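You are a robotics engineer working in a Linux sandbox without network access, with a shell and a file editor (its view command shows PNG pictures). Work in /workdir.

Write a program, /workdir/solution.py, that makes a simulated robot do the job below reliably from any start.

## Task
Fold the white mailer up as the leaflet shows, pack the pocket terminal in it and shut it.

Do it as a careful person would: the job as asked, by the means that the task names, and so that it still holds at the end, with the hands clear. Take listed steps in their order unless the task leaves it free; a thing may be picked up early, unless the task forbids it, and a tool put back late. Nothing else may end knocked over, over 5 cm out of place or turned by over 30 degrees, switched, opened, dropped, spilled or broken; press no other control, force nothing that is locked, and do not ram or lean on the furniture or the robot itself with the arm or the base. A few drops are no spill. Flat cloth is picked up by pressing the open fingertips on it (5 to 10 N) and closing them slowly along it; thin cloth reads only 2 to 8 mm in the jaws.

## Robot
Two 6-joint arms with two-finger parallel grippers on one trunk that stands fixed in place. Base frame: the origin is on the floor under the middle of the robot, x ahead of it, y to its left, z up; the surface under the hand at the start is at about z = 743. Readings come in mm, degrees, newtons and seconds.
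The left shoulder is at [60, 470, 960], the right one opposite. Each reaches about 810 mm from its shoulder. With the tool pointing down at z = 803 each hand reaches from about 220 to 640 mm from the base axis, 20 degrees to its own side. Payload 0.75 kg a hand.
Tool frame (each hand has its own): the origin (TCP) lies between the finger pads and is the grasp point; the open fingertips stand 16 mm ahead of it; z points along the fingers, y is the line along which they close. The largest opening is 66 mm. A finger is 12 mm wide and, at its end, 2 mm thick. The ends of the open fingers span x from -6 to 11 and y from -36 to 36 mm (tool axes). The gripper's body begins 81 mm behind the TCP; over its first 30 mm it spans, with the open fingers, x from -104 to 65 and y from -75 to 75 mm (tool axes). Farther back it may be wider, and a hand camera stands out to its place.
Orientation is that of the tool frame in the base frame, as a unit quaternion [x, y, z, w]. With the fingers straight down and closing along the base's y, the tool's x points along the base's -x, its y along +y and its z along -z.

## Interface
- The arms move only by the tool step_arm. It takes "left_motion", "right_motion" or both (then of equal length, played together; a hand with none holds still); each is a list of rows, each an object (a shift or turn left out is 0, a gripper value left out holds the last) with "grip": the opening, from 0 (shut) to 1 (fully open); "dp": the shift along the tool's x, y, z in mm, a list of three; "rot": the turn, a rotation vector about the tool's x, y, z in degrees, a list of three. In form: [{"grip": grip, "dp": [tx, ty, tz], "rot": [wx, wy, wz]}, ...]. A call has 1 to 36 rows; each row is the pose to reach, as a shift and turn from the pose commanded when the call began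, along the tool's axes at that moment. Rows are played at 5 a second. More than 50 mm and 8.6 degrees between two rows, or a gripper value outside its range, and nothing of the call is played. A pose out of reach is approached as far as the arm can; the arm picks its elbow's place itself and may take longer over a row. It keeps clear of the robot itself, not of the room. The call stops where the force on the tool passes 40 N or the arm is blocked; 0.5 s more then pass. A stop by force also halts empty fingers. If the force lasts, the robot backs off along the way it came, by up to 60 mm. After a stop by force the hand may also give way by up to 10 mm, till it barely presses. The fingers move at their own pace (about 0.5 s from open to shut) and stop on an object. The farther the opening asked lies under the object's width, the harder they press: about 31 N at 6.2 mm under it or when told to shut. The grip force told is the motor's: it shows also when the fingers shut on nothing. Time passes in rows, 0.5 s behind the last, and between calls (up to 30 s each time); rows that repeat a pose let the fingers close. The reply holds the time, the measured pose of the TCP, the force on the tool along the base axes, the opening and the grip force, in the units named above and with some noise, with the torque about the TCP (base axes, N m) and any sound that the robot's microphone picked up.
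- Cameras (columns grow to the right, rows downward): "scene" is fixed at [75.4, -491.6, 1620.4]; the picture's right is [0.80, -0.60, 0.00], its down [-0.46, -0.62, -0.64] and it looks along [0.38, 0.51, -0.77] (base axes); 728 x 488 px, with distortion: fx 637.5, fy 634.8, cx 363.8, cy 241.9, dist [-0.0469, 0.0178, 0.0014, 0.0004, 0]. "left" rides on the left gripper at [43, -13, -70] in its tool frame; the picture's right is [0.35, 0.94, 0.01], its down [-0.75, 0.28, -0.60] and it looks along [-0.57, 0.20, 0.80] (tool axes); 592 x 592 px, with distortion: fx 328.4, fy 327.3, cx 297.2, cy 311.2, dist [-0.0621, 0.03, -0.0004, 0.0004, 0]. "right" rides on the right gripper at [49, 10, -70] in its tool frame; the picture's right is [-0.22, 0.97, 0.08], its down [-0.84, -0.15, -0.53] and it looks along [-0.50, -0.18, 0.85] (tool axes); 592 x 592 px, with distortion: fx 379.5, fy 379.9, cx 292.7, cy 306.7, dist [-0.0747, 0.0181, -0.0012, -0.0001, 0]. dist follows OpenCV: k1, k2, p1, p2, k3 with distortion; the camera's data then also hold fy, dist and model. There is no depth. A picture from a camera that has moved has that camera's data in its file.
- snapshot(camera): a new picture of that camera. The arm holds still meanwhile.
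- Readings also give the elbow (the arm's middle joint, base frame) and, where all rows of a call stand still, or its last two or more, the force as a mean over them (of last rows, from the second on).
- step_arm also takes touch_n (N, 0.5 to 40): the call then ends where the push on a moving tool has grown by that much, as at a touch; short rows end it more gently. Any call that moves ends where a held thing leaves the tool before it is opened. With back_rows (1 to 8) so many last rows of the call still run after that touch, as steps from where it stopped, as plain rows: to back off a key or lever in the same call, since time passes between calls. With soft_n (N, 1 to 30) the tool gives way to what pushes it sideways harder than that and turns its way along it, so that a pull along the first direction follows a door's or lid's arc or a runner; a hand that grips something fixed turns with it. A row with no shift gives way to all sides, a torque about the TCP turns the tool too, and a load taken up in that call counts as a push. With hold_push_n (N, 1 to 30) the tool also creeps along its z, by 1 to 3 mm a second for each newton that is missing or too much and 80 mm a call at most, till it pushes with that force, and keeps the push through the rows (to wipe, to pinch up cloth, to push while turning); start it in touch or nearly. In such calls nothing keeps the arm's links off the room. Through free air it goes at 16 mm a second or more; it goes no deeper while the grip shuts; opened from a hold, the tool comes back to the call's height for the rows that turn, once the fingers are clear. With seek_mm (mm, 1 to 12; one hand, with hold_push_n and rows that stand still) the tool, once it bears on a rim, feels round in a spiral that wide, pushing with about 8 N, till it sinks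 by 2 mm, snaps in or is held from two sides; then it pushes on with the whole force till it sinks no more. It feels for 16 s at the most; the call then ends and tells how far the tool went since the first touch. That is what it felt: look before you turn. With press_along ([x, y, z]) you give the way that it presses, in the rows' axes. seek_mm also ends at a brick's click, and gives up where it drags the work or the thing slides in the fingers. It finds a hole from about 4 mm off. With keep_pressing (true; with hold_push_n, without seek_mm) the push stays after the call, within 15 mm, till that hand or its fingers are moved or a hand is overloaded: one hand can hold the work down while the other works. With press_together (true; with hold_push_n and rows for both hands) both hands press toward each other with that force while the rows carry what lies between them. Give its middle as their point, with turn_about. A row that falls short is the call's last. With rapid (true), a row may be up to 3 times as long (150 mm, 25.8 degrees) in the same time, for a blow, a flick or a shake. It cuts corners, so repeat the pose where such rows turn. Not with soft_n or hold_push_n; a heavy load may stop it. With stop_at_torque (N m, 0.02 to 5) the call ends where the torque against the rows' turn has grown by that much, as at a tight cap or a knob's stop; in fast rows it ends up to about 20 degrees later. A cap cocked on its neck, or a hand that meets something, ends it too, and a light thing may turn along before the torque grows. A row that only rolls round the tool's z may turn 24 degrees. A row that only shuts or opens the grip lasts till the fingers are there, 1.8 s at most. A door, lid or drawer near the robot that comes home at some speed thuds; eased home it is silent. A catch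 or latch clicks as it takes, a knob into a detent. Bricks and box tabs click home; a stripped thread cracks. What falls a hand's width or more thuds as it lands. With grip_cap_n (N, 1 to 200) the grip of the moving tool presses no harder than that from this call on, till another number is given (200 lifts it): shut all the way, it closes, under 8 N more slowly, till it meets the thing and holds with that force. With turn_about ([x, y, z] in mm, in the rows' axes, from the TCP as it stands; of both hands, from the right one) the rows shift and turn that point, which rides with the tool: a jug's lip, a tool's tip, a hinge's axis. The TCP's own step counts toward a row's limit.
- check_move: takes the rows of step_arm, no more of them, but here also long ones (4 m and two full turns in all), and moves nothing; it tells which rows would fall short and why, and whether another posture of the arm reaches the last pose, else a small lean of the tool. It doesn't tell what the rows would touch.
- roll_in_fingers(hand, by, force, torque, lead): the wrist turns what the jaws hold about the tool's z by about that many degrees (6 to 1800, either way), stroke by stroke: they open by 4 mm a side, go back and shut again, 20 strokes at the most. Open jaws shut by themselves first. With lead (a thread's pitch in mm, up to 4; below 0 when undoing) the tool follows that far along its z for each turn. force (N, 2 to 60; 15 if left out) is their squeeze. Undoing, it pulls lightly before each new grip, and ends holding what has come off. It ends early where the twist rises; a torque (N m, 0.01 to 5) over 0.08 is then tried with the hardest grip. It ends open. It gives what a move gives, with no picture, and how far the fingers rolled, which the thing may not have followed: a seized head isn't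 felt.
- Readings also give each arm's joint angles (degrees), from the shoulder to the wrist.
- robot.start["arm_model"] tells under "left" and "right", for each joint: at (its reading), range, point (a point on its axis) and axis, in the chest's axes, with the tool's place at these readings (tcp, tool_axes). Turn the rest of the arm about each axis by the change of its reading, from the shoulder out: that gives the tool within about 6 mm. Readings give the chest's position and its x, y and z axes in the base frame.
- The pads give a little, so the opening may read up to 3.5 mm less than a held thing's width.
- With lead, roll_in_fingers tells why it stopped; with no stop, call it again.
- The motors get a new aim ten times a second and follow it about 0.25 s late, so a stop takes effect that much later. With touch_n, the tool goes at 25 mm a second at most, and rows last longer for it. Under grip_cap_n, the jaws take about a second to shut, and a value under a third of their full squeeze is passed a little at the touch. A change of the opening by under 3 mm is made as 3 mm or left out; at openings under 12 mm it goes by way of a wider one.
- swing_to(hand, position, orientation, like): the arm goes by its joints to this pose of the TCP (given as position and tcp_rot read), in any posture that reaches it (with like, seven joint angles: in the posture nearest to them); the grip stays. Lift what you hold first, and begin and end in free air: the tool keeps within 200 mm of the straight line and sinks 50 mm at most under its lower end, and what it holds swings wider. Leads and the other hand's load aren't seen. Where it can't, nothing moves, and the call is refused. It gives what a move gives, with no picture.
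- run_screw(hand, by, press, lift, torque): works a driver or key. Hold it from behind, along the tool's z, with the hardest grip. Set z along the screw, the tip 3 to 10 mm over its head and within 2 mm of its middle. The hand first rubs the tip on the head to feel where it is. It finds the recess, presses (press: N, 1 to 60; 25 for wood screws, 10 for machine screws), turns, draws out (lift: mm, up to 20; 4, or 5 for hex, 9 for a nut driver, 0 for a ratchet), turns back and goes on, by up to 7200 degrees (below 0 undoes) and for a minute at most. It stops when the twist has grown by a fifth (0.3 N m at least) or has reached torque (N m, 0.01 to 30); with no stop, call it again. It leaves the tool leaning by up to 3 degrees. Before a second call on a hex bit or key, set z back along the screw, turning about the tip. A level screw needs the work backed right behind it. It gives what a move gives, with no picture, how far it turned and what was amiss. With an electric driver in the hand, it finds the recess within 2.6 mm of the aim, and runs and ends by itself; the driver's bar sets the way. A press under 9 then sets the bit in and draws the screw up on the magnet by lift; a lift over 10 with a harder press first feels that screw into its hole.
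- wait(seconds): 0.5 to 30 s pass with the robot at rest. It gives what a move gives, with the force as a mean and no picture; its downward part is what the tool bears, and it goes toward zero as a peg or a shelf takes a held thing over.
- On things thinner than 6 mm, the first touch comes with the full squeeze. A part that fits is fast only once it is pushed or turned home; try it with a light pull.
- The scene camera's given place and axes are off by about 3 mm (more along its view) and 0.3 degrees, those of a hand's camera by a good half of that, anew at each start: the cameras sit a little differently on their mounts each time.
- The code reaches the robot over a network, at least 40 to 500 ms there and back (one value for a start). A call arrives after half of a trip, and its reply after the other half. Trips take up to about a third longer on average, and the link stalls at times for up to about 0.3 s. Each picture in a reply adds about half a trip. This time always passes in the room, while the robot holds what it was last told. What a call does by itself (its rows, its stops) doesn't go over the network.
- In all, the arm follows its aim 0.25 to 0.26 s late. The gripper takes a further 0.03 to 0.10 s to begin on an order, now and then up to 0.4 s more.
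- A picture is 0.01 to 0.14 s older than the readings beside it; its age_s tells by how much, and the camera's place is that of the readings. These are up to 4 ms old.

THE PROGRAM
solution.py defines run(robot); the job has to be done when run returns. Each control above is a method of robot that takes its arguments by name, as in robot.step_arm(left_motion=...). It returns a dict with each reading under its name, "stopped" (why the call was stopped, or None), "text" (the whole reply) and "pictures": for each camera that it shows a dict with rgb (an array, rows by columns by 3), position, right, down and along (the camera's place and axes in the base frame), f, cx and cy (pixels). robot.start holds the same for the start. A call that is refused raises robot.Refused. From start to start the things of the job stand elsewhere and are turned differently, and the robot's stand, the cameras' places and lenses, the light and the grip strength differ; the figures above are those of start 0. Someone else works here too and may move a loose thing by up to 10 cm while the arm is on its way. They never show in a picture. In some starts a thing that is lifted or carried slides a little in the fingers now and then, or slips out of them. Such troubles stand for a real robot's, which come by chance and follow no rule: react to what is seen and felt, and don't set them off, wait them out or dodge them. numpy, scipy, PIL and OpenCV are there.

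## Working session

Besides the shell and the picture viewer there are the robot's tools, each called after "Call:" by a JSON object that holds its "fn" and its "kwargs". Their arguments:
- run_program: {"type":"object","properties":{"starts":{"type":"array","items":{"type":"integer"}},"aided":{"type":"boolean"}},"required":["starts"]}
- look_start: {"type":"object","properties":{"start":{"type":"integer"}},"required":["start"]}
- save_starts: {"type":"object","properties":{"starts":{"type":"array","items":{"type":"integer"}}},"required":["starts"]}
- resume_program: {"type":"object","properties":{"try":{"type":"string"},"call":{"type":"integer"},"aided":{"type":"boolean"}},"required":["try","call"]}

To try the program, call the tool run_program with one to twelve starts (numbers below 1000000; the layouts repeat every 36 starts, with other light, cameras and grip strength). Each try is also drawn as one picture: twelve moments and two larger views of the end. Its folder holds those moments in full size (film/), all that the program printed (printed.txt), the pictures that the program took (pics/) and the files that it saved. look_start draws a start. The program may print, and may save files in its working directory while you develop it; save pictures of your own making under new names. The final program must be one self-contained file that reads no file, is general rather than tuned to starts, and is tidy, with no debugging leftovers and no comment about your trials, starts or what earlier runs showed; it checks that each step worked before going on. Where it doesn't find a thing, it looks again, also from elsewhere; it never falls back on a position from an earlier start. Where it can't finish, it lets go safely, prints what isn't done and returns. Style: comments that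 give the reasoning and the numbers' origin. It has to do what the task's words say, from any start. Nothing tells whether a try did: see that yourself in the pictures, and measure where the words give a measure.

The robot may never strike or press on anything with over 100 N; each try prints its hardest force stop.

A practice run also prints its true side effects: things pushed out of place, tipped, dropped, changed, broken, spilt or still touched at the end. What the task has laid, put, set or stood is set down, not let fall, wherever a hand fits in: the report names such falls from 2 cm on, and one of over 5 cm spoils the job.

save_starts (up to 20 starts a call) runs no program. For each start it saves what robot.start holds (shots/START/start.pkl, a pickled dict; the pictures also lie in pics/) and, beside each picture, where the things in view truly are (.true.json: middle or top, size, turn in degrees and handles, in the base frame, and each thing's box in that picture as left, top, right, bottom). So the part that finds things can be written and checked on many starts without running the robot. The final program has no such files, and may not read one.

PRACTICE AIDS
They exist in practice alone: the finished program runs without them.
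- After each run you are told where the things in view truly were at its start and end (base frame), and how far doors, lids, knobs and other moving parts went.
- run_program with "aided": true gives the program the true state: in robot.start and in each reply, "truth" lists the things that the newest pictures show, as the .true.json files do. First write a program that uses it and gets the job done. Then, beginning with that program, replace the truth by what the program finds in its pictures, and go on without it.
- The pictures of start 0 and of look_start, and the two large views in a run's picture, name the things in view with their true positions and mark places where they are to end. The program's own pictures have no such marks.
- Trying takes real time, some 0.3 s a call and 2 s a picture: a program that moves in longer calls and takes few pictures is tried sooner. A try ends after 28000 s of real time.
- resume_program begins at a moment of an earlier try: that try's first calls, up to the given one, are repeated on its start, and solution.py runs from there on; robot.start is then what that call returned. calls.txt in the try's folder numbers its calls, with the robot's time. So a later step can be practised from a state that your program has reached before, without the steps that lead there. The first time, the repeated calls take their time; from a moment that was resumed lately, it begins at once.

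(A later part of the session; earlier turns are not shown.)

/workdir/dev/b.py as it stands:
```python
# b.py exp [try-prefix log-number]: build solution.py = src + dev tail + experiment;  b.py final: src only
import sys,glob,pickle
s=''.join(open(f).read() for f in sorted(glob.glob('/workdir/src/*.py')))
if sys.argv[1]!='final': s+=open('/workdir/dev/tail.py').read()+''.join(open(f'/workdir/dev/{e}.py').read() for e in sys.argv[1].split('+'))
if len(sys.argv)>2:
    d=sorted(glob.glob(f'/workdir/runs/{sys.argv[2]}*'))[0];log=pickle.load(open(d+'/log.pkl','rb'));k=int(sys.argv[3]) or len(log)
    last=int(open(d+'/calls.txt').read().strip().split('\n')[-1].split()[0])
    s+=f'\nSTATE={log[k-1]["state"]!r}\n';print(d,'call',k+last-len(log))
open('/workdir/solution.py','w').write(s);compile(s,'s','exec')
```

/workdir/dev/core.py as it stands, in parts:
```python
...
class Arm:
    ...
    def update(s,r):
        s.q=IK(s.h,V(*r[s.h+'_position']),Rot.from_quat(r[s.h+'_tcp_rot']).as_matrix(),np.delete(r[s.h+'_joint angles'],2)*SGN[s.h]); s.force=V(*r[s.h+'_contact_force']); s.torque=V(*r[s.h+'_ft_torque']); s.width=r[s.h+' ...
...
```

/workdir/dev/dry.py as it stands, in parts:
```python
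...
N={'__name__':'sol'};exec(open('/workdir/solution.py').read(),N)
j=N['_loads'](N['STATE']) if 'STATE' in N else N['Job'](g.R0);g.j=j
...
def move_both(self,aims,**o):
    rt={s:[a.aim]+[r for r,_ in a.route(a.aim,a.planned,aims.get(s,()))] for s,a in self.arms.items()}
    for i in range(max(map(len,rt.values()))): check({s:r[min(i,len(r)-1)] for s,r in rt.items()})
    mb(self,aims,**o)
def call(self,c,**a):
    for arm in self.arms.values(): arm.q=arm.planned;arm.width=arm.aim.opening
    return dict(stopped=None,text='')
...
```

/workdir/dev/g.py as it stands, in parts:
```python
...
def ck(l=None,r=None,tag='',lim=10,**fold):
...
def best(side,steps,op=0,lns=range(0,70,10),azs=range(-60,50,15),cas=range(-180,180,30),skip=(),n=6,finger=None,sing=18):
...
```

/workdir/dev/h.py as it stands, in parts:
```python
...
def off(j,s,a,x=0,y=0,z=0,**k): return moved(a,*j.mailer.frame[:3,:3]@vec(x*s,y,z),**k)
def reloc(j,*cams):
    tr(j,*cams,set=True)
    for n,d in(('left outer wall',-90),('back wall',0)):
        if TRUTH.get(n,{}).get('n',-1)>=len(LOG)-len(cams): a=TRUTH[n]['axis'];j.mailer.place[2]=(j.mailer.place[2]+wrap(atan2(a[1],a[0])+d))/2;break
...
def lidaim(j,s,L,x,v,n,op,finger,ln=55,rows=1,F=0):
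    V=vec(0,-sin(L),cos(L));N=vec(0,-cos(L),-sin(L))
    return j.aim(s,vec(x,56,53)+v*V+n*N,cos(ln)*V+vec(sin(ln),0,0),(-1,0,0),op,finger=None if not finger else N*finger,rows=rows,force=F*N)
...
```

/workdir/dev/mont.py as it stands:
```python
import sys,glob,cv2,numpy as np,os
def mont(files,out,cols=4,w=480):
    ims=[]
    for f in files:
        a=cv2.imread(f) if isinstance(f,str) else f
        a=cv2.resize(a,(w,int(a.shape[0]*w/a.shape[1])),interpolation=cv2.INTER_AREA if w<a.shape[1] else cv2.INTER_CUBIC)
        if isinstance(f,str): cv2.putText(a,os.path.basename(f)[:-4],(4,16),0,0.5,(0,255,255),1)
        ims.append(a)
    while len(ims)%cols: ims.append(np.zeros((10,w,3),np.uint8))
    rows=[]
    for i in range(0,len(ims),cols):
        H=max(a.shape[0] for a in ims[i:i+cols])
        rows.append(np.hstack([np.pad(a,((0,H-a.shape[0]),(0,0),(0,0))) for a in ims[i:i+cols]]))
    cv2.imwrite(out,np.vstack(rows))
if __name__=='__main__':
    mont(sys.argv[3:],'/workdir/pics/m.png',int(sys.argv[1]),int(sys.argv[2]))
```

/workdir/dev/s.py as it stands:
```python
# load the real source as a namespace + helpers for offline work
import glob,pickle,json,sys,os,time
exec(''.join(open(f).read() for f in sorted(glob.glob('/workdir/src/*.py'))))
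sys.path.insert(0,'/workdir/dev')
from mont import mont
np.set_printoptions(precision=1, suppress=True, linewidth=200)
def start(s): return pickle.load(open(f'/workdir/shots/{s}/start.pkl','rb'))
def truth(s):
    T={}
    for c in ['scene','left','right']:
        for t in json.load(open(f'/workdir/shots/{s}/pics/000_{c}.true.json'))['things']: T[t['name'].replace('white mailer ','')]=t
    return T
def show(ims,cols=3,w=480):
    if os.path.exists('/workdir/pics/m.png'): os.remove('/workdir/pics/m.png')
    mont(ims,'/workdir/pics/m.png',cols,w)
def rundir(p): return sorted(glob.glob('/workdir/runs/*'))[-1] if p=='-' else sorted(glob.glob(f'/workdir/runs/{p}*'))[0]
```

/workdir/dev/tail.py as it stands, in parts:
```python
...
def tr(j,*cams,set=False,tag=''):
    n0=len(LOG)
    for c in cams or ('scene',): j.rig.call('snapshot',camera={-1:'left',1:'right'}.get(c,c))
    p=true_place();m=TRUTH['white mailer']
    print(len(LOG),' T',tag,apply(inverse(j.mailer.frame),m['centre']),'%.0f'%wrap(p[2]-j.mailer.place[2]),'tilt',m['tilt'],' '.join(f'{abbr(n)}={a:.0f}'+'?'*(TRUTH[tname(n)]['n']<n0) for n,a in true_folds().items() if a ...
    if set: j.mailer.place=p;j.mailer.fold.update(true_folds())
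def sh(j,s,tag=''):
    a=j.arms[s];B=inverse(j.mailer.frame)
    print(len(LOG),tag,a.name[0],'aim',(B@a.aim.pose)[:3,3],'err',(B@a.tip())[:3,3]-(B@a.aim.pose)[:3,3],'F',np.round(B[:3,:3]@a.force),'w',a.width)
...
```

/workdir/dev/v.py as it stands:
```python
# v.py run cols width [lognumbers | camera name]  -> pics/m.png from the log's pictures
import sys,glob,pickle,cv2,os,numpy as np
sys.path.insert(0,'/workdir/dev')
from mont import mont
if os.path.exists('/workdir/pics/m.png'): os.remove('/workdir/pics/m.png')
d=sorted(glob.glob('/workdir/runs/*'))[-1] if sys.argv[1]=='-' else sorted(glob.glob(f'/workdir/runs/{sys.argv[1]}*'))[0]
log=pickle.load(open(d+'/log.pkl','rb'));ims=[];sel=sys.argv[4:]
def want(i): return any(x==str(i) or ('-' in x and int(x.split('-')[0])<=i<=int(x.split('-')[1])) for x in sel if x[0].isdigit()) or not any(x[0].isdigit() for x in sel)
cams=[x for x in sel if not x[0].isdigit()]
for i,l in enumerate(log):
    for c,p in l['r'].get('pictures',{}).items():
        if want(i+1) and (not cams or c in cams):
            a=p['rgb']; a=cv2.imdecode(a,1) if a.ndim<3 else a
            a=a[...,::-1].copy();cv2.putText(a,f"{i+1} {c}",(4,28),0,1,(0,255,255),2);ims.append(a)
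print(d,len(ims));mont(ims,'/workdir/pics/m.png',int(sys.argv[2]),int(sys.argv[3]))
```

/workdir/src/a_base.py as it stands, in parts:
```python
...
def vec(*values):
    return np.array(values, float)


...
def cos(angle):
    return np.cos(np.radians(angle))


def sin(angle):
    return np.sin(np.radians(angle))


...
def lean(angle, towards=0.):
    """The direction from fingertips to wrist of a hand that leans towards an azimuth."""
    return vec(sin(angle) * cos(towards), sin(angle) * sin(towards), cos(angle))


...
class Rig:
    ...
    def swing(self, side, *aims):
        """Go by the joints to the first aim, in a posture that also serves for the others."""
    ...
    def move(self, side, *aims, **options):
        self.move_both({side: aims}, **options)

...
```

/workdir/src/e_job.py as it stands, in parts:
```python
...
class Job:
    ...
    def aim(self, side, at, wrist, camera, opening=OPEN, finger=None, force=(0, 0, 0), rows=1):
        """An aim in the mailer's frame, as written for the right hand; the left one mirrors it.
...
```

Call:
{"fn": "resume_program", "kwargs": {"try": "040_start0", "call": 236, "aided": true}}

```text
start 0: the program ran to its end; ended at 472 s after 13 calls; force stops 0; side effects: none; picture: runs/041_start0/film.png
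truly, at the start (base frame, mm): white mailer middle [321.0, -31.0, 744.0], turned -92.0 degrees; pocket terminal middle [590.0, -297.0, 756.0], turned 93.0 degrees; white mailer inside top [325.0, -31.0, 745.0], turned -92.0 degrees; white mailer right inner wall middle [316.0, -209.0, 744.0], turned to 0.0 degrees (shut 90.0, open 0.0); white mailer right wall top middle [317.0, -181.0, 744.0], turned to 0.0 degrees (shut 90.0, open 0.0); white mailer left outer wall middle [325.0, 91.0, 744.0], turned to 0.0 degrees (shut 90.0, open 0.0); white mailer left back ear middle [405.0, 85.0, 744.0], turned to 0.0 degrees (shut 90.0, open 0.0); white mailer right outer wall middle [318.0, -153.0, 744.0], turned to 0.0 degrees (shut 90.0, open 0.0); white mailer left wall top middle [326.0, 120.0, 744.0], turned to 0.0 degrees (shut 90.0, open 0.0); white mailer back wall middle [404.0, -33.0, 744.0], turned to -0.0 degrees (shut 90.0, open 0.0); white mailer right back ear middle [399.0, -151.0, 744.0], turned to 0.0 degrees (shut 90.0, open 0.0); white mailer left inner wall middle [327.0, 147.0, 744.0], turned to 0.0 degrees (shut 90.0, open 0.0); white mailer left front ear middle [244.0, 89.0, 744.0], turned to -0.0 degrees (shut 90.0, open 0.0); white mailer front wall middle [240.0, -28.0, 744.0], turned to 0.0 degrees (shut 90.0, open 0.0); white mailer left lid wing middle [490.0, 71.0, 744.0], turned to 0.0 degrees (shut 90.0, open 0.0); white mailer right front ear middle [238.0, -146.0, 744.0], turned to -0.0 degrees (shut 90.0, open 0.0)
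truly, at the end (base frame, mm): white mailer middle [367.0, 31.0, 744.0], turned -89.0 degrees; pocket terminal middle [365.0, 31.0, 758.0], turned -178.0 degrees; white mailer inside top [371.0, 31.0, 745.0], turned -89.0 degrees; white mailer left lid wing middle [450.0, 140.0, 845.0], turned to -1.3 degrees (shut 90.0, open 0.0); white mailer left wall top middle [365.0, 125.0, 796.0], turned to 87.1 degrees (shut 90.0, open 0.0); white mailer left back ear middle [397.0, 125.0, 768.0], turned to 89.5 degrees (shut 90.0, open 0.0); white mailer right wall top middle [369.0, -63.0, 796.0], turned to 88.5 degrees (shut 90.0, open 0.0); white mailer left outer wall middle [365.0, 127.0, 770.0], turned to 89.5 degrees (shut 90.0, open 0.0); white mailer left inner wall middle [365.0, 122.0, 770.0], turned to 93.3 degrees (shut 90.0, open 0.0); white mailer right lid wing middle [454.0, -74.0, 845.0], turned to 0.0 degrees (shut 90.0, open 0.0); white mailer left front ear middle [333.0, 124.0, 768.0], turned to 89.5 degrees (shut 90.0, open 0.0); white mailer right front ear middle [337.0, -63.0, 768.0], turned to 89.5 degrees (shut 90.0, open 0.0); white mailer right outer wall middle [369.0, -65.0, 770.0], turned to 89.5 degrees (shut 90.0, open 0.0); white mailer right inner wall middle [369.0, -60.0, 770.0], turned to 91.8 degrees (shut 90.0, open 0.0); white mailer tuck flap middle [489.0, 34.0, 911.0], turned to -0.1 degrees (shut 90.0, open 0.0); white mailer lid middle [451.0, 33.0, 843.0], turned to -28.4 degrees (shut 90.0, open 0.0)
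truly, parts that move: white mailer right inner wall turns from 90 (shut) to 0 (open) degrees: 0 at the start, 0 to 91.8 on the way, 91.8 at the end; white mailer right wall top turns from 90 (shut) to 0 (open) degrees: 0 at the start, 0 to 88.5 on the way, 88.5 at the end; white mailer left outer wall turns from 90 (shut) to 0 (open) degrees: 0 at the start, 0 to 89.5 on the way, 89.5 at the end; white mailer left back ear turns from 90 (shut) to 0 (open) degrees: 0 at the start, 0 to 89.5 on the way, 89.5 at the end; white mailer right outer wall turns from 90 (shut) to 0 (open) degrees: 0 at the start, 0 to 89.5 on the way, 89.5 at the end; white mailer left wall top turns from 90 (shut) to 0 (open) degrees: 0 at the start, 0 to 87.2 on the way, 87.1 at the end; white mailer back wall turns from 90 (shut) to 0 (open) degrees: -0 at the start, -0 to 89.3 on the way, 89 at the end; white mailer right back ear turns from 90 (shut) to 0 (open) degrees: 0 at the start, 0 to 89.5 on the way, 89.5 at the end
0.7626704573631287 [ 587.5 -300.5 -178. ]
4  r aim [334.6 216.3  16. ] err [ 1.8 -1.5 -2. ] F [-1.  1.  3.] w 57.4
5  r aim [ 0.  0. 75.] err [ 3.2  2.  -1.5] F [ 5. -3. -2.] w 57.4
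6  T  [-1.  2.  1.] -0 tilt 0 FW=89 BW=89 L=-28 LOW=90 LWT=87 LIW=93 LFE=90 LBE=90 ROW=90 RWT=88 RIW=92 RFE=90 RBE=90
7  r aim [ 0.  0. 16.] err [3.2 0.3 1.5] F [ 3. -3.  6.] w 57.4
8  T  [-1.  2.  1.] -0 tilt 0 FW=89 BW=89 L=-28 LOW=90 LWT=87 LIW=93 LFE=90 LBE=90 ROW=90 RWT=88 RIW=92 RFE=90 RBE=90
10  T  [-1.  2.  1.] -0 tilt 0 FW=89 BW=89 L=-28 LOW=90 LWT=87 LIW=93 LFE=90 LBE=90 ROW=90 RWT=88 RIW=92 RFE=90 RBE=90
{'name': 'pocket terminal', 'centre': [365.0, 31.0, 758.0], 'size': [58.0, 140.0, 27.0], 'yaw': -178.0, 'tilt': 0, 'foot_top_z': [744.0, 771.0], 'n': 9}
13  T  [-1.  2.  1.] -0 tilt 0 FW=89? BW=89? L=-28 LOW=90 LWT=87 LIW=93 LFE=90 LBE=90 ROW=90 RWT=88? RIW=92 RFE=90 RBE=90
```

```bash
cd /workdir && cat >> dev/h.py <<'E'
def pinch_lid(j,s,L,L0):
    f=lambda L,x,v,op,rows=1:lidaim(j,s,L,x,v,0,op,0,62,rows)
    P=[f(L,220,130,40),f(L,150,75,40),f(L,68,42,40,3),f(L,68,42,20),f(L,68,42,0,3),f((L+L0)/2,68,42,0,3),f(L0,68,42,0,3)]
    j.rig.swing(s,*P);j.move(s,*P[1:]);sh(j,s);tr(j,'scene')
def unpinch_lid(j,s,L):
    f=lambda L,x,v,op,rows=1:lidaim(j,s,L,x,v,0,op,0,62,rows)
    j.move(s,f(L,68,42,44,3),f(L,160,80,44))
def flap_roll(j,s,L):
    f=lambda v,n,op,rows=1,x=30:lidaim(j,s,L,x,v,n,op,1,30,rows)
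    P=[f(210,-16,44,x=90),f(146,-16,44,2),*[f(109.6+36*cos(p),36*sin(p),44) for p in range(0,151,15)],f(76,12,18),f(76,1.6,0,4),f(76,14,18),f(76,30,34,2),f(80,44,48,2),f(85,60,66,2),f(140,60,66,2,60),f(190,60,66,2,150)]
    j.rig.swing(s,*P);j.move(s,*P[1:-6]);sh(j,s);tr(j,'scene');j.move(s,*P[-6:]);tr(j,'scene')
def wing_roll(j,s,L):
    f=lambda x,n,op,rows=1,v=55:lidaim(j,s,L,x,v,n,op,1,60,rows)
    P=[f(200,-16,44,v=110),f(121,-16,44,2),*[f(87.6+33*cos(p),33*sin(p),44) for p in range(0,151,15)],f(57,12,18),f(57,1.6,0,4)]
    j.rig.swing(s,*P);j.move(s,*P[1:]);sh(j,s);tr(j,'scene')
def wing_leave(j,s,L):
    f=lambda x,n,op,rows=1,v=55:lidaim(j,s,L,x,v,n,op,1,60,rows)
    j.move(s,f(57,14,18),f(57,30,34,2),f(60,42,48,2),f(65,56,66,2),f(120,56,66,3,75),f(220,56,66,1,140));tr(j,'scene')
def shut(j,s):
    p=lambda L,F=1.3,rows=2,n=0,v=88:j.aim(s,vec(35,56,53)+v*vec(0,-sin(L),cos(L))+(3+n)*vec(0,cos(L),sin(L)),lean(40,35),(0,0,1),0,rows=rows,force=-F*vec(0,cos(L),sin(L)))
    g=lambda y,z,rows=2,x=40,F=0:j.aim(-s,(x,y,z),lean(55,-35),(0,0,1),0,rows=rows,force=(0,F,0))
    P=[off(j,s,p(-20,0),130,0,60),p(-20,0),*[p(L) for L in range(0,61,10)]]
    G=[g(-60,140,x=170),g(-85,80),g(-46,73,4,F=2)]
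    j.rig.swing(s,*P);j.move(s,*P[1:]);sh(j,s);tr(j,'scene')
    j.rig.swing(-s,*G);j.move(-s,*G[1:]);sh(j,-s);tr(j,'scene',s)
    j.rig.move_both({s:[p(68,rows=3),p(76,3,rows=3)],-s:[g(-48,66,3,F=2),g(-52,62,3)]});sh(j,s);tr(j,'scene',s)
    j.move(-s,g(-80,75),G[0]._replace(opening=66))
    j.move(s,p(84,3),p(90,4));sh(j,s);tr(j,'scene',-s)
    j.move(s,p(90,15,4));sh(j,s);tr(j,'scene',-s)
    j.move(s,p(90,0,3),p(90,0,4,20),off(j,s,p(90,0),130,0,100,opening=66));tr(j,'scene',s,-s)
E
cat > dev/x.py <<'E'
def main(j):
    L=5
    pinch_lid(j,-1,-28,L);flap_roll(j,1,L);wing_roll(j,1,L);unpinch_lid(j,-1,L);wing_roll(j,-1,L);wing_leave(j,-1,L);wing_leave(j,1,L);reloc(j,'scene',-1,1)
    shut(j,-1)
E
python dev/b.py h+x 041 0; python dev/dry.py
```

```text
/workdir/runs/041_start0 call 249
Traceback (most recent call last):
  File "/workdir/dev/dry.py", line 27, in <module>
    try: N['main'](j);print('dry ok',W)
         ~~~~~~~~~^^^
  File "<string>", line 896, in main
  File "<string>", line 887, in shut
  File "<string>", line 287, in swing
sol.Setback: a place is out of the right arm's reach
 {}
```

```bash
cd /workdir && cat > dev/t.py <<'E'
from g import *
j.mailer.place=vec(364,29,-89)
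B=dict(FW=90,BW=90,RFE=90,RBE=90,LFE=90,LBE=90,LOW=90,LWT=90,LIW=90,ROW=90,RWT=90,RIW=90,LLW=92,RLW=92)
for s in(1,-1):
    print(s);best(s,[((50,-47,73),dict(B,L=60,TF=112)),((50,-54,62),dict(B,L=76,TF=102))],lns=range(30,80,10),azs=range(-60,1,10),skip=(),n=5,sing=12)
E
cd dev; python t.py
```

```text
1
    1.9 50 -50 -150 ('rail', 'plat', 1) [  69.   28.  118. -119.   24.  -70.] [  70.   29.  118. -121.   25.  -67.]
    1.9 50 -50 30 ('t-1', 'TF', 1) [  69.   28.  117. -117.   23.  107.] [  70.   29.  117. -119.   25.  111.]
    1.9 60 -60 -90 ('t+1', 'TF', 0) [  74.   33.  117. -116.   41. -121.] [  75.   34.  117. -117.   43. -119.]
    1.9 60 -60 -30 ('t-1', 'TF', 0) [  74.   33.  117. -116.   41.  178.] [  75.   34.  117. -116.   42.  180.]
    1.9 60 -60 90 ('t+1', 'TF', 0) [  75.   33.  116. -115.   41.   58.] [  76.   35.  116. -116.   43.   60.]
-1
    1.9 60 -60 -90 ('t+1', 'TF', 0) [-72.  28. 128. 122.  45. 113.] [-74.  30. 129. 123.  46. 111.]
    1.9 60 -60 -30 ('t+1', 'TF', 0) [-73.  28. 128. 122.  45. 174.] [-74.  30. 128. 122.  46. 171.]
    1.8 40 -60 -120 ('t-1', 'TF', 0) [-67.  22. 121.  81.  24. 129.] [-68.  23. 121.  85.  24. 123.]
    1.8 40 -60 60 ('t+1', 'TF', 0) [-68.  22. 120.  79.  24. -49.] [-69.  24. 120.  83.  24. -55.]
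    1.7 60 -60 0 ('t+1', 'TF', 1) [ -73.   28.  128.  121.   45. -156.] [ -74.   30.  128.  122.   46. -158.]
```

```bash
cd /workdir && cat > dev/t.py <<'E'
from g import *
B=dict(FW=90,BW=90,RFE=90,RBE=90,LFE=90,LBE=90,LOW=90,LWT=90,LIW=90,ROW=90,RWT=90,RIW=90,LLW=92,RLW=92)
for pl in((364,29,-89),(345,10,-95),(385,45,-85)):
  j.mailer.place=vec(*pl)
  for ln,az in((36,-75),):
    for L,TF,y,z in((60,112,-47,73),(76,102,-54,62),(60,90,-85,80)):
        p=j.aim(-1,vec(35,56,53)+88*vec(0,-sin(L),cos(L))+3*vec(0,cos(L),sin(L)),lean(40,35),(0,0,1),0)
        ck(p,j.aim(1,(45,y,z),lean(ln,az),(-1,0,0),0),(ln,az),**B,L=L,TF=TF)
E
cd dev; python t.py; cd ..; sed -i 's/(x,y,z),lean(55,-35),(0,0,1),0/(x,y,z),lean(36,-75),(-1,0,0),0/;s/rows=2,x=40,F=0/rows=2,x=45,F=0/' dev/h.py; python dev/b.py h+x 041 0; python dev/dry.py
```

```text
(36, -75) L[-39  34  90 -47  61 -69] R[  72   32   99  -51   39 -164]
(36, -75) L[-39  36  93 -49  58 -66] R[  73   33   99  -52   38 -161]
(36, -75) L[-39  34  90 -47  61 -69] R[  77   30  101  -51   42 -160] rail/plat=9
(36, -75) L[-41  37  86 -45  65 -68] R[  75   31  101  -51   44 -156] rail/plat=5
(36, -75) L[-42  38  89 -47  61 -65] R[  76   32  101  -52   43 -154] rail/plat=0
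(36, -75) L[-41  37  86 -45  65 -68] R[  80   29  102  -49   47 -153] rail/plat=9
(36, -75) L[-36  34  92 -47  60 -69] R[  69   34   95  -49   36 -172]
(36, -75) L[-37  35  94 -50  57 -66] R[  70   35   96  -51   35 -169]
(36, -75) L[-36  34  92 -47  60 -69] R[  73   31   99  -50   38 -167]
/workdir/runs/041_start0 call 249
dry ok {('shut', 1, 'rail', 'plat'): 7}
```

```bash
cd /workdir; sed -i 's/(x,y,z),lean(36,-75),(-1,0,0),0/(x,y,z),lean(32,-65),(0,-1,0),0/;s/rows=2,x=45,F=0/rows=2,x=52,F=0/' dev/h.py; python dev/b.py h+x 041 0; python dev/dry.py
```

```text
/workdir/runs/041_start0 call 249
dry ok {}
```

Call:
{"fn": "resume_program", "kwargs": {"try": "041_start0", "call": 249, "aided": true}}

```text
start 0: the program ran to its end; ended at 542 s after 47 calls; force stops 0; side effects: none; picture: runs/042_start0/film.png
truly, at the start (base frame, mm): white mailer middle [321.0, -31.0, 744.0], turned -92.0 degrees; pocket terminal middle [590.0, -297.0, 756.0], turned 93.0 degrees; white mailer inside top [325.0, -31.0, 745.0], turned -92.0 degrees; white mailer right inner wall middle [316.0, -209.0, 744.0], turned to 0.0 degrees (shut 90.0, open 0.0); white mailer right wall top middle [317.0, -181.0, 744.0], turned to 0.0 degrees (shut 90.0, open 0.0); white mailer left outer wall middle [325.0, 91.0, 744.0], turned to 0.0 degrees (shut 90.0, open 0.0); white mailer left back ear middle [405.0, 85.0, 744.0], turned to 0.0 degrees (shut 90.0, open 0.0); white mailer right outer wall middle [318.0, -153.0, 744.0], turned to 0.0 degrees (shut 90.0, open 0.0); white mailer left wall top middle [326.0, 120.0, 744.0], turned to 0.0 degrees (shut 90.0, open 0.0); white mailer back wall middle [404.0, -33.0, 744.0], turned to -0.0 degrees (shut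 90.0, open 0.0); white mailer right back ear middle [399.0, -151.0, 744.0], turned to 0.0 degrees (shut 90.0, open 0.0); white mailer left inner wall middle [327.0, 147.0, 744.0], turned to 0.0 degrees (shut 90.0, open 0.0); white mailer left front ear middle [244.0, 89.0, 744.0], turned to -0.0 degrees (shut 90.0, open 0.0); white mailer front wall middle [240.0, -28.0, 744.0], turned to 0.0 degrees (shut 90.0, open 0.0); white mailer left lid wing middle [490.0, 71.0, 744.0], turned to 0.0 degrees (shut 90.0, open 0.0); white mailer right front ear middle [238.0, -146.0, 744.0], turned to -0.0 degrees (shut 90.0, open 0.0)
truly, at the end (base frame, mm): white mailer middle [373.0, 37.0, 744.0], turned -81.0 degrees; pocket terminal middle [369.0, 34.0, 758.0], turned -169.0 degrees; white mailer inside top [377.0, 37.0, 745.0], turned -81.0 degrees; white mailer left lid wing middle [357.0, 122.0, 812.0], turned to 92.4 degrees (shut 90.0, open 0.0); white mailer left wall top middle [359.0, 129.0, 796.0], turned to 87.0 degrees (shut 90.0, open 0.0); white mailer right lid wing middle [382.0, -46.0, 812.0], turned to 103.0 degrees (shut 90.0, open 0.0); white mailer right wall top middle [387.0, -56.0, 796.0], turned to 88.4 degrees (shut 90.0, open 0.0); white mailer right front ear middle [355.0, -61.0, 768.0], turned to 89.5 degrees (shut 90.0, open 0.0); white mailer left outer wall middle [358.0, 132.0, 770.0], turned to 89.5 degrees (shut 90.0, open 0.0); white mailer left inner wall middle [359.0, 127.0, 770.0], turned to 93.2 degrees (shut 90.0, open 0.0); white mailer right outer wall middle [387.0, -58.0, 770.0], turned to 89.5 degrees (shut 90.0, open 0.0); white mailer right inner wall middle [387.0, -54.0, 770.0], turned to 91.7 degrees (shut 90.0,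 open 0.0); white mailer tuck flap middle [325.0, 29.0, 837.0], turned to 92.0 degrees (shut 90.0, open 0.0); white mailer lid middle [382.0, 38.0, 826.0], turned to 54.7 degrees (shut 90.0, open 0.0); white mailer front wall middle [317.0, 28.0, 769.0], turned to 89.3 degrees (shut 90.0, open 0.0); white mailer back wall middle [428.0, 45.0, 770.0], turned to 91.3 degrees (shut 90.0, open 0.0)
truly, parts that move: white mailer right inner wall turns from 90 (shut) to 0 (open) degrees: 0 at the start, 0 to 91.8 on the way, 91.7 at the end; white mailer right wall top turns from 90 (shut) to 0 (open) degrees: 0 at the start, 0 to 88.5 on the way, 88.4 at the end; white mailer left outer wall turns from 90 (shut) to 0 (open) degrees: 0 at the start, 0 to 89.5 on the way, 89.5 at the end; white mailer left back ear turns from 90 (shut) to 0 (open) degrees: 0 at the start, 0 to 0 on the way, 0 at the end; white mailer right outer wall turns from 90 (shut) to 0 (open) degrees: 0 at the start, 0 to 89.5 on the way, 89.5 at the end; white mailer left wall top turns from 90 (shut) to 0 (open) degrees: 0 at the start, 0 to 87.1 on the way, 87 at the end; white mailer back wall turns from 90 (shut) to 0 (open) degrees: -0 at the start, -0 to 91.5 on the way, 91.3 at the end; white mailer right back ear turns from 90 (shut) to 0 (open) degrees: 0 at the start, 0 to 89.5 on the way, 89.5 at the end
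2  l aim [-68.   52.3  94.8] err [-0.5 -0.6 -1.7] F [ 2.  2. -2.] w 1.0
3  T  [-2.  1.  1.] 1 tilt 0 FW=89 BW=91 L=4 LOW=90 LWT=87 LIW=93 ROW=90 RWT=88? RIW=92 RFE=90 RBE=90
7  r aim [ 30.   47.8 128.6] err [-1.7 -2.7  2.7] F [ 1. -2.  1.] w 5.2
8  T  [-2.  0.  1.] -0 tilt 0 FW=89 BW=91 L=4 TF=172 LOW=90 LWT=87 LIW=93 ROW=90? RWT=88? RIW=92 RFE=90 RBE=90
10  T  [-2.  0.  1.] -0 tilt 0 FW=89 BW=91 L=4 TF=92 LOW=90 LWT=87 LIW=93 ROW=90 RWT=88 RIW=92 RFE=90? RBE=90
12  r aim [ 57.   49.6 107.7] err [ 1.6  0.3 -1.5] F [ 3. -1. -0.] w 4.9
13  T  [-3.   1.1  1. ] 1 tilt 0 FW=89? BW=91 L=4 TF=92 LOW=90 LWT=87 LIW=93 ROW=90 RWT=88 RIW=92 RLW=172 RFE=90 RBE=90
16  l aim [-57.   49.6 107.7] err [-4.4  2.8 -2.4] F [-3. -1. -0.] w 5.2
17  T  [-4.9  3.1  1. ] -1 tilt 0 FW=89? BW=91 L=3 TF=92 LOW=90 LWT=87 LIW=93 LLW=172 ROW=90 RWT=88 RIW=92 RLW=172 RFE=90 RBE=90
19  T  [-5.   2.1  1. ] -1 tilt 0 FW=89 BW=91 L=3 TF=92 LOW=90? LWT=87 LIW=93 LLW=92 ROW=90 RWT=88 RIW=92 RLW=172 RFE=90 RBE=90
21  T  [-4.   2.1  1. ] -1 tilt 0 FW=89? BW=91 L=-5 TF=92 LOW=90 LWT=87 LIW=93 LLW=92 ROW=90 RWT=88 RIW=92 RLW=103 RFE=90 RBE=90
24  T  [-4.   2.1  1. ] -1 tilt 0 FW=89 BW=91 L=-5 TF=92 LOW=90 LWT=87 LIW=93 LLW=92 LFE=90 ROW=90 RWT=88 RIW=92 RLW=103 RFE=90 RBE=90
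26  l aim [-35.  -18.7  99.6] err [-1.9  2.6 -0.7] F [3. 3. 1.] w 0.0
27  T  [0. 0. 1.] 0 tilt 0 FW=89 BW=92 L=59 TF=92 LOW=90 LWT=87 LIW=93 LLW=92 LFE=90 ROW=90? RWT=88 RIW=92 RLW=103 RFE=90 RBE=90?
31  r aim [ 52. -46.  73.] err [ 1.7  3.7 -0.6] F [ 2. -1.  1.] w 0.0
33  T  [-3.  6.  1.] 9 tilt 0 FW=89 BW=92 L=59 TF=103 LOW=90 LWT=87 LIW=93 LLW=92 LFE=90 ROW=90 RWT=88 RIW=92 RLW=103 RFE=90 RBE=90?
34  l aim [-35.  -28.7  77.2] err [-1.8 -0.2 -3.9] F [0. 1. 2.] w 0.0
36  T  [-3.  6.  1.] 9 tilt 0 FW=89 BW=92 L=78 TF=99 LOW=90? LWT=87 LIW=93 LLW=92 LFE=90 ROW=90 RWT=88 RIW=92? RLW=103 RFE=90? RBE=90?
38  l aim [-35. -32.  56.] err [-1.9  0.7 -0.8] F [-3.  1.  6.] w 0.0
40  T  [-3.  6.  1.] 9 tilt 0 FW=89 BW=92 L=91 TF=93 LOW=90 LWT=87 LIW=93 LLW=92 LFE=90 ROW=90 RWT=88 RIW=92 RLW=103 RFE=90 RBE=90?
41  l aim [-35. -32.  56.] err [-1.8  0.8 -1.2] F [-3.  2. 19.] w 0.0
43  T  [-3.  6.  1.] 9 tilt 0 FW=89 BW=92 L=91 TF=93 LOW=90 LWT=87 LIW=93 LLW=92? LFE=90? ROW=90 RWT=88 RIW=92 RLW=103 RFE=90 RBE=90?
47  T  [-3.  6.  1.] 9 tilt 0 FW=89 BW=91 L=55 TF=92 LOW=90 LWT=87 LIW=93 LLW=92 LFE=90? ROW=90 RWT=88 RIW=92 RLW=103 RFE=90 RBE=90?
```

```bash
cd /workdir && cat >> dev/h.py <<'E'
def flap_roll(j,s,L,top=115):
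    f=lambda v,n,op,rows=1,x=30,F=0:lidaim(j,s,L,x,v,n,op,1,30,rows)
    a=lambda p,rows=1:f(109.6+36*cos(p),36*sin(p),44,rows)
    P=[f(210,-16,44,x=90),f(146,-16,44,2),*[a(p) for p in np.linspace(0,top,9)],a(90,2),a(70,2),a(45,2),f(190,20,44,2,120)]
    j.rig.swing(s,*P);j.move(s,*P[1:-4]);sh(j,s);tr(j,'scene');j.move(s,*P[-4:]);tr(j,'scene')
def shut(j,s):
    m=j.mailer;L0,F0=m.fold['lid'],m.fold['flap']
    b=lambda y,F=0,rows=2:j.aim(-s,(0,y,44),lean(52,42),(0,0,1),0,rows=rows,force=(0,-F,0))
    def g(L,ph,gap=0,rows=2,r=32):
        D=vec(0,-sin(L+ph),cos(L+ph));N=vec(0,cos(L+ph),sin(L+ph))*1;N=vec(0,cos(L+ph),sin(L+ph));f=3.1*max(0,ph-F0)/r*(gap==0)
        sup=5*abs(N@vec(0,-cos(30),-sin(30)))+1
        return j.aim(s,vec(5,56,53)+109.6*vec(0,-sin(L),cos(L))+r*D+(gap+sup)*N,lean(32,-65),(0,-1,0),0,rows=rows,force=-f*N),f*-N[1]
    B=[off(j,-s,b(80),170,0,100),off(j,-s,b(80),60,0,10),b(75),b(59,rows=3)]
    j.rig.swing(-s,*B);j.move(-s,*B[1:])
    T=[g(L0+(60-L0)*u,F0+(110-F0)*u) for u in np.linspace(0,1,9)]+[g(65,110),g(71,104)]
    top=lambda z,F=0,rows=2:j.aim(s,(5,-35,z),lean(20,-50),(0,-1,0),0,rows=rows,force=(0,0,-F))
    G=[off(j,s,g(L0,F0,30)[0],120,0,20),g(L0,F0,25)[0],*[t[0] for t in T],top(55)]
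    j.rig.swing(s,*G);j.move(s,G[1])
    for part in (T[:5],T[5:9],T[9:]):
        j.rig.move_both({s:[t[0] for t in part],-s:[b(59,max(0,t[1])) for t in part]});sh(j,s);sh(j,-s);tr(j,'scene',s)
    a=j.arms[s].aim
    j.rig.move_both({s:[off(j,s,a,0,-20,2,rows=5)],-s:[b(66,0,5)]});tr(j,'scene',s)
    j.move(s,off(j,s,a,0,-25,50),top(115),top(56,2,8),top(55,12,3));sh(j,s);tr(j,'scene',s)
    j.move(s,top(56,0,3),top(70,0,5),off(j,s,top(150),150,opening=66));j.move(-s,B[2],B[0]);tr(j,'scene',s,-s)
E
cat > dev/x.py <<'E'
def main(j):
    L=5
    flap_roll(j,1,L);wing_roll(j,1,L);unpinch_lid(j,-1,L);wing_roll(j,-1,L);wing_leave(j,-1,L);wing_leave(j,1,L);j.mailer.fold.update(lid=0,flap=62);reloc(j,'scene',-1,1)
    shut(j,1)
E
python dev/b.py h+x 042 3; python dev/dry.py
```

```text
/workdir/runs/042_start0 call 252
Traceback (most recent call last):
  File "/workdir/dev/dry.py", line 27, in <module>
    try: N['main'](j);print('dry ok',W)
         ~~~~~~~~~^^^
  File "<string>", line 920, in main
  File "<string>", line 906, in shut
  File "<string>", line 287, in swing
sol.Setback: a place is out of the left arm's reach
 {}
```

```bash
cd /workdir && cat > dev/t.py <<'E'
from g import *
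B=dict(FW=90,BW=90,RFE=90,RBE=90,LFE=90,LBE=90,LOW=90,LWT=90,LIW=90,ROW=90,RWT=90,RIW=90,LLW=92,RLW=92)
j.mailer.place=vec(367,31,-89)
for x,y,ln,az in((0,75,52,42),(30,75,52,42),(30,59,52,36),(30,59,45,42)):
  ck(j.aim(-1,(x,y,44),lean(ln,az),(0,0,1),0),None,**B,L=0,TF=60)
E
cd dev; python t.py
```

```text
 L[-32  68  42 -51  85 -69] rail/L=8 rail/LLW=4
 L[-29  63  51 -51  83 -63]
 L[-30  56  66 -55  74 -61] t+1/L=-1 f+1/L=-3 c+1/L=5 c+1/LLW=6
 L[-32  57  60 -46  77 -64] t+1/L=-1 f+1/L=-3 c+1/L=5 rail/L=9 rail/LLW=7 cam/L=7 motor/LLW=9
```

```bash
cd /workdir && sed -i 's/j.aim(-s,(0,y,44),lean(52,42)/j.aim(-s,(35,y,44),lean(52,42)/;s/return j.aim(s,vec(5,56,53)+109.6/return j.aim(s,vec(-30,56,53)+109.6/' dev/h.py; python dev/b.py h+x 042 3; python dev/dry.py
```

```text
/workdir/runs/042_start0 call 252
dry ok {}
```

Call:
{"fn": "resume_program", "kwargs": {"try": "042_start0", "call": 252, "aided": true}}

```text
start 0: the program ran to its end; ended at 545 s after 47 calls; force stops 0; side effects: none; picture: runs/043_start0/film.png
truly, at the start (base frame, mm): white mailer middle [321.0, -31.0, 744.0], turned -92.0 degrees; pocket terminal middle [590.0, -297.0, 756.0], turned 93.0 degrees; white mailer inside top [325.0, -31.0, 745.0], turned -92.0 degrees; white mailer right inner wall middle [316.0, -209.0, 744.0], turned to 0.0 degrees (shut 90.0, open 0.0); white mailer right wall top middle [317.0, -181.0, 744.0], turned to 0.0 degrees (shut 90.0, open 0.0); white mailer left outer wall middle [325.0, 91.0, 744.0], turned to 0.0 degrees (shut 90.0, open 0.0); white mailer left back ear middle [405.0, 85.0, 744.0], turned to 0.0 degrees (shut 90.0, open 0.0); white mailer right outer wall middle [318.0, -153.0, 744.0], turned to 0.0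 degrees (shut 90.0, open 0.0); white mailer left wall top middle [326.0, 120.0, 744.0], turned to 0.0 degrees (shut 90.0, open 0.0); white mailer back wall middle [404.0, -33.0, 744.0], turned to -0.0 degrees (shut 90.0, open 0.0); white mailer right back ear middle [399.0, -151.0, 744.0], turned to 0.0 degrees (shut 90.0, open 0.0); white mailer left inner wall middle [327.0, 147.0, 744.0], turned to 0.0 degrees (shut 90.0, open 0.0); white mailer left front ear middle [244.0, 89.0, 744.0], turned to -0.0 degrees (shut 90.0, open 0.0); white mailer front wall middle [240.0, -28.0, 744.0], turned to 0.0 degrees (shut 90.0, open 0.0); white mailer left lid wing middle [490.0, 71.0, 744.0], turned to 0.0 degrees (shut 90.0, open 0.0); white mailer right front ear middle [238.0, -146.0, 744.0], turned to -0.0 degrees (shut 90.0, open 0.0)
truly, at the end (base frame, mm): white mailer middle [359.0, 29.0, 744.0], turned -86.0 degrees; pocket terminal middle [357.0, 28.0, 758.0], turned -174.0 degrees; white mailer inside top [363.0, 29.0, 745.0], turned -86.0 degrees; white mailer right lid wing middle [390.0, -52.0, 847.0], turned to 103.0 degrees (shut 90.0, open 0.0); white mailer right wall top middle [365.0, -65.0, 796.0], turned to 88.4 degrees (shut 90.0, open 0.0); white mailer right front ear middle [334.0, -67.0, 768.0], turned to 89.5 degrees (shut 90.0, open 0.0); white mailer right outer wall middle [366.0, -67.0, 770.0], turned to 89.5 degrees (shut 90.0, open 0.0); white mailer right inner wall middle [365.0, -62.0, 770.0], turned to 91.7 degrees (shut 90.0, open 0.0); white mailer tuck flap middle [369.0, 30.0, 911.0], turned to 56.0 degrees (shut 90.0, open 0.0); white mailer left lid wing middle [378.0, 117.0, 847.0], turned to 92.6 degrees (shut 90.0,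 open 0.0); white mailer lid middle [403.0, 32.0, 849.0], turned to 13.1 degrees (shut 90.0, open 0.0); white mailer left back ear middle [385.0, 124.0, 768.0], turned to 89.5 degrees (shut 90.0, open 0.0); white mailer left wall top middle [353.0, 122.0, 796.0], turned to 87.0 degrees (shut 90.0, open 0.0); white mailer front wall middle [303.0, 25.0, 769.0], turned to 89.4 degrees (shut 90.0, open 0.0); white mailer left outer wall middle [353.0, 125.0, 770.0], turned to 89.5 degrees (shut 90.0, open 0.0); white mailer left inner wall middle [353.0, 120.0, 770.0], turned to 93.2 degrees (shut 90.0, open 0.0)
truly, parts that move: white mailer right inner wall turns from 90 (shut) to 0 (open) degrees: 0 at the start, 0 to 91.8 on the way, 91.7 at the end; white mailer right wall top turns from 90 (shut) to 0 (open) degrees: 0 at the start, 0 to 88.5 on the way, 88.4 at the end; white mailer left outer wall turns from 90 (shut) to 0 (open) degrees: 0 at the start, 0 to 89.5 on the way, 89.5 at the end; white mailer left back ear turns from 90 (shut) to 0 (open) degrees: 0 at the start, 0 to 89.5 on the way, 89.5 at the end; white mailer right outer wall turns from 90 (shut) to 0 (open) degrees: 0 at the start, 0 to 89.5 on the way, 89.5 at the end; white mailer left wall top turns from 90 (shut) to 0 (open) degrees: 0 at the start, 0 to 87.1 on the way, 87 at the end; white mailer back wall turns from 90 (shut) to 0 (open) degrees: -0 at the start, -0 to 91.5 on the way, 89.8 at the end; white mailer right back ear turns from 90 (shut) to 0 (open) degrees: 0 at the start, 0 to 89.5 on the way, 89.5 at the end
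4  r aim [ 30.   37.2 146.1] err [0.4 0.3 1.9] F [ 1. -2.  3.] w 44.4
5  T  [-2.  1.  1.] 1 tilt 0 FW=89? BW=92 L=5 TF=117 LOW=90 LWT=87 LIW=93 LFE=90 LBE=90 RWT=88 RIW=92 RBE=90
7  T  [-2.  1.  1.] 1 tilt 0 FW=89 BW=92 L=4 TF=60 LOW=90 LWT=87 LIW=93 LFE=90 LBE=90 RWT=88 RIW=92? RBE=90
9  r aim [ 57.   49.6 107.7] err [-1.  -2.5 -2.3] F [ 3. -2.  0.] w 5.2
10  T  [-2.  0.  1.] -0 tilt 0 FW=89? BW=92 L=3 TF=60 LOW=90 LWT=87 LIW=93 LFE=90? LBE=90 ROW=90 RWT=88 RIW=92 RLW=172 RBE=90
13  l aim [-57.   49.6 107.7] err [-4.6  3.9 -2.1] F [-5. -1.  2.] w 4.5
14  T  [-1.9  3.   1. ] -1 tilt 0 FW=89? BW=91 L=3 TF=60 LOW=90 LWT=87 LIW=93 LLW=172 LFE=90? LBE=90 ROW=90 RWT=88 RIW=92 RLW=172 RBE=90
16  T  [-1.9  3.   1. ] -1 tilt 0 FW=89 BW=91 L=3 TF=60 LOW=90? LWT=87 LIW=93? LLW=93 LFE=90? LBE=90 ROW=90 RWT=88 RIW=92 RLW=172 RFE=90 RBE=90
18  T  [-1.9  3.   1. ] -2 tilt 0 FW=89? BW=91? L=3? TF=60 LOW=90 LWT=87 LIW=93 LLW=93 LFE=90 LBE=90 ROW=90 RWT=88 RIW=92 RLW=103 RFE=90 RBE=90
21  T  [-1.9  3.   1. ] -2 tilt 0 FW=89? BW=91 L=-5 TF=60 LOW=90 LWT=87 LIW=93 LLW=93 LFE=90 LBE=90 ROW=90 RWT=88 RIW=92 RLW=103 RFE=90 RBE=90
28  r aim [-30.  -24.6 139.9] err [ 1.4 -1.  -3.9] F [-3.  0.  1.] w 0.0
28  l aim [-35.  59.  44.] err [-1.2 -0.1 -3.1] F [ 2.  5. -1.] w 0.0
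30  T  [ 0. -1.  1.] 1 tilt 0 FW=89 BW=92 L=35 TF=79 LOW=90 LWT=87 LIW=93 LLW=93 LFE=90 LBE=90? ROW=90 RWT=88 RIW=92 RLW=103 RFE=90 RBE=90?
31  r aim [-30.  -49.2  77.1] err [ 4.8  7.5 -0.6] F [ 0. -0.  2.] w 0.0
31  l aim [-35.  59.  44.] err [  4.  -10.1  -3.3] F [-0.  0. -1.] w 0.0
33  T  [ 3.1 -8.   1. ] 5 tilt 0 FW=89 BW=91 L=20 TF=60 LOW=90 LWT=87 LIW=93 LLW=93 LFE=90 LBE=90? ROW=90 RWT=88 RIW=92 RLW=103 RFE=90 RBE=90?
34  r aim [-30.  -55.5  57.2] err [ 6.4 12.  -0.8] F [0. 0. 1.] w 0.0
34  l aim [-35.  59.  44.] err [ 4.4 -9.8 -1.6] F [ 1.  2. -0.] w 0.0
36  T  [ 3.1 -9.   1. ] 5 tilt 0 FW=89 BW=91 L=20 TF=60 LOW=90 LWT=87 LIW=93 LLW=93 LFE=90 LBE=90? ROW=90? RWT=88 RIW=92 RLW=103 RFE=90 RBE=90?
39  T  [ 3.1 -9.   1. ] 5 tilt 0 FW=89 BW=91 L=20 TF=60 LOW=90 LWT=87 LIW=93 LLW=93 LFE=90 LBE=90? ROW=90? RWT=88 RIW=92 RLW=103 RFE=90 RBE=90?
40  r aim [  5. -35.  55.] err [ 11.8  -2.  -18.5] F [-1. -0.  2.] w 0.0
42  T  [ 3.1 -9.   1. ] 5 tilt 0 FW=89 BW=90 L=13 TF=64 LOW=90 LWT=87 LIW=93 LLW=93 LFE=90 LBE=90? ROW=90 RWT=88 RIW=92 RLW=103 RFE=90 RBE=90?
47  T  [ 3.1 -9.   1. ] 5 tilt 0 FW=89 BW=90 L=13 TF=56 LOW=90 LWT=87 LIW=93 LLW=93 LFE=90? LBE=90 ROW=90 RWT=88 RIW=92 RLW=103 RFE=90 RBE=90?
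```

```bash
cd /workdir && python dev/v.py 043 2 520 29-33
```

```text
/workdir/runs/043_start0 4
```

View /workdir/pics/m.png

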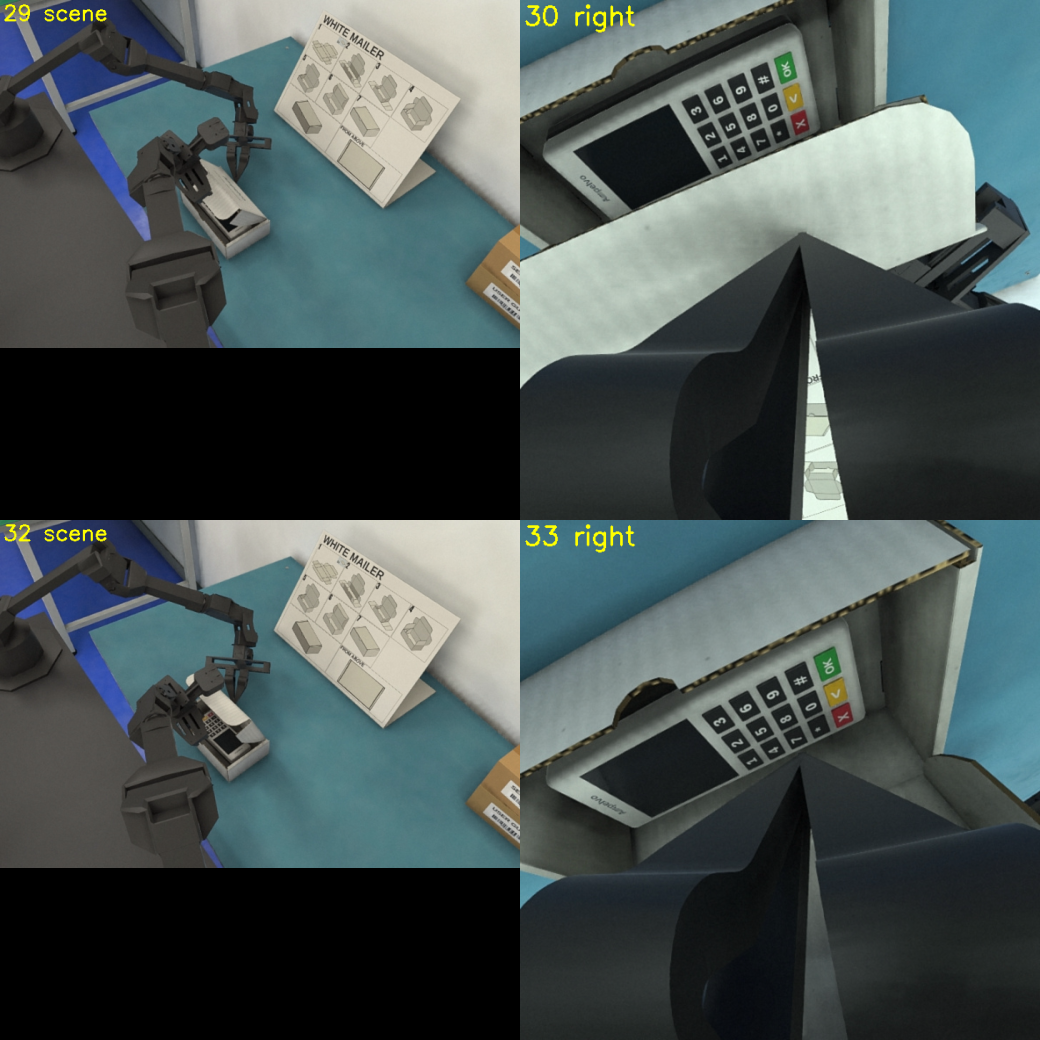

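```bash
cd /workdir && cat >> dev/h.py <<'E'
def lid_down(j,s):
    p=lambda L,F=1.3,rows=1,n=0,v=85:j.aim(s,vec(25,56,53)+v*vec(0,-sin(L),cos(L))+(3+n)*vec(0,cos(L),sin(L)),lean(40,35),(0,0,1),0,rows=rows,force=-F*vec(0,cos(L),sin(L)))
    P=[off(j,s,p(-20,0),150,0,60),p(-20,0),*[p(L) for L in range(-5,86,10)],*[p(L,0) for L in range(75,20,-10)],off(j,s,p(25,0),150,0,60)]
    j.rig.swing(s,*P);j.move(s,*P[1:12]);sh(j,s);tr(j,'scene');j.move(s,*P[12:]);reloc(j,'scene',-s)
def shut(j,s):
    b=lambda y,F=0,rows=2:j.aim(-s,(35,y,44),lean(52,36),(0,0,1),0,rows=rows,force=(0,-F,0))
    g=lambda y,z,op,Fy=0,Fz=0,rows=2:j.aim(s,(5,y,z+1),lean(15),(-1,0,0),op,finger=(0,-1,0),rows=rows,force=(0,Fy,-Fz))
    B=[off(j,-s,b(80),170,0,100),off(j,-s,b(80),60,0,10),b(75),b(60,rows=3)]
    j.rig.swing(-s,*B);j.move(-s,*B[1:])
    G=[off(j,s,g(-54,170,50),120,0,20),g(-54,160,50),g(-54,120,50),g(-50,94,48,2,2,3),g(-47,82,52,3.5,3),g(-47,75,55,4,3.5),g(-50,68,60,4,4),g(-55,62,66,2,4),g(-59,54,66,0,8),g(-59,54,66,0,20)]
    j.rig.swing(s,*G)
    for part in (G[1:4],G[4:6],G[6:8],G[8:]):
        j.move(s,*part);sh(j,s);tr(j,'scene',s)
    j.move(s,g(-59,55,66,rows=3),g(-59,70,66,rows=4),off(j,s,g(-59,170,66),150));j.move(-s,B[2],B[0]);tr(j,'scene',s,-s);j.rig.call('wait',seconds=30);tr(j,'scene')
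E
cat > dev/x.py <<'E'
def main(j):
    lid_down(j,-1);shut(j,1)
E
python dev/b.py h+x 043 21; python dev/dry.py
```

```text
/workdir/runs/043_start0 call 273
dry ok {}
```

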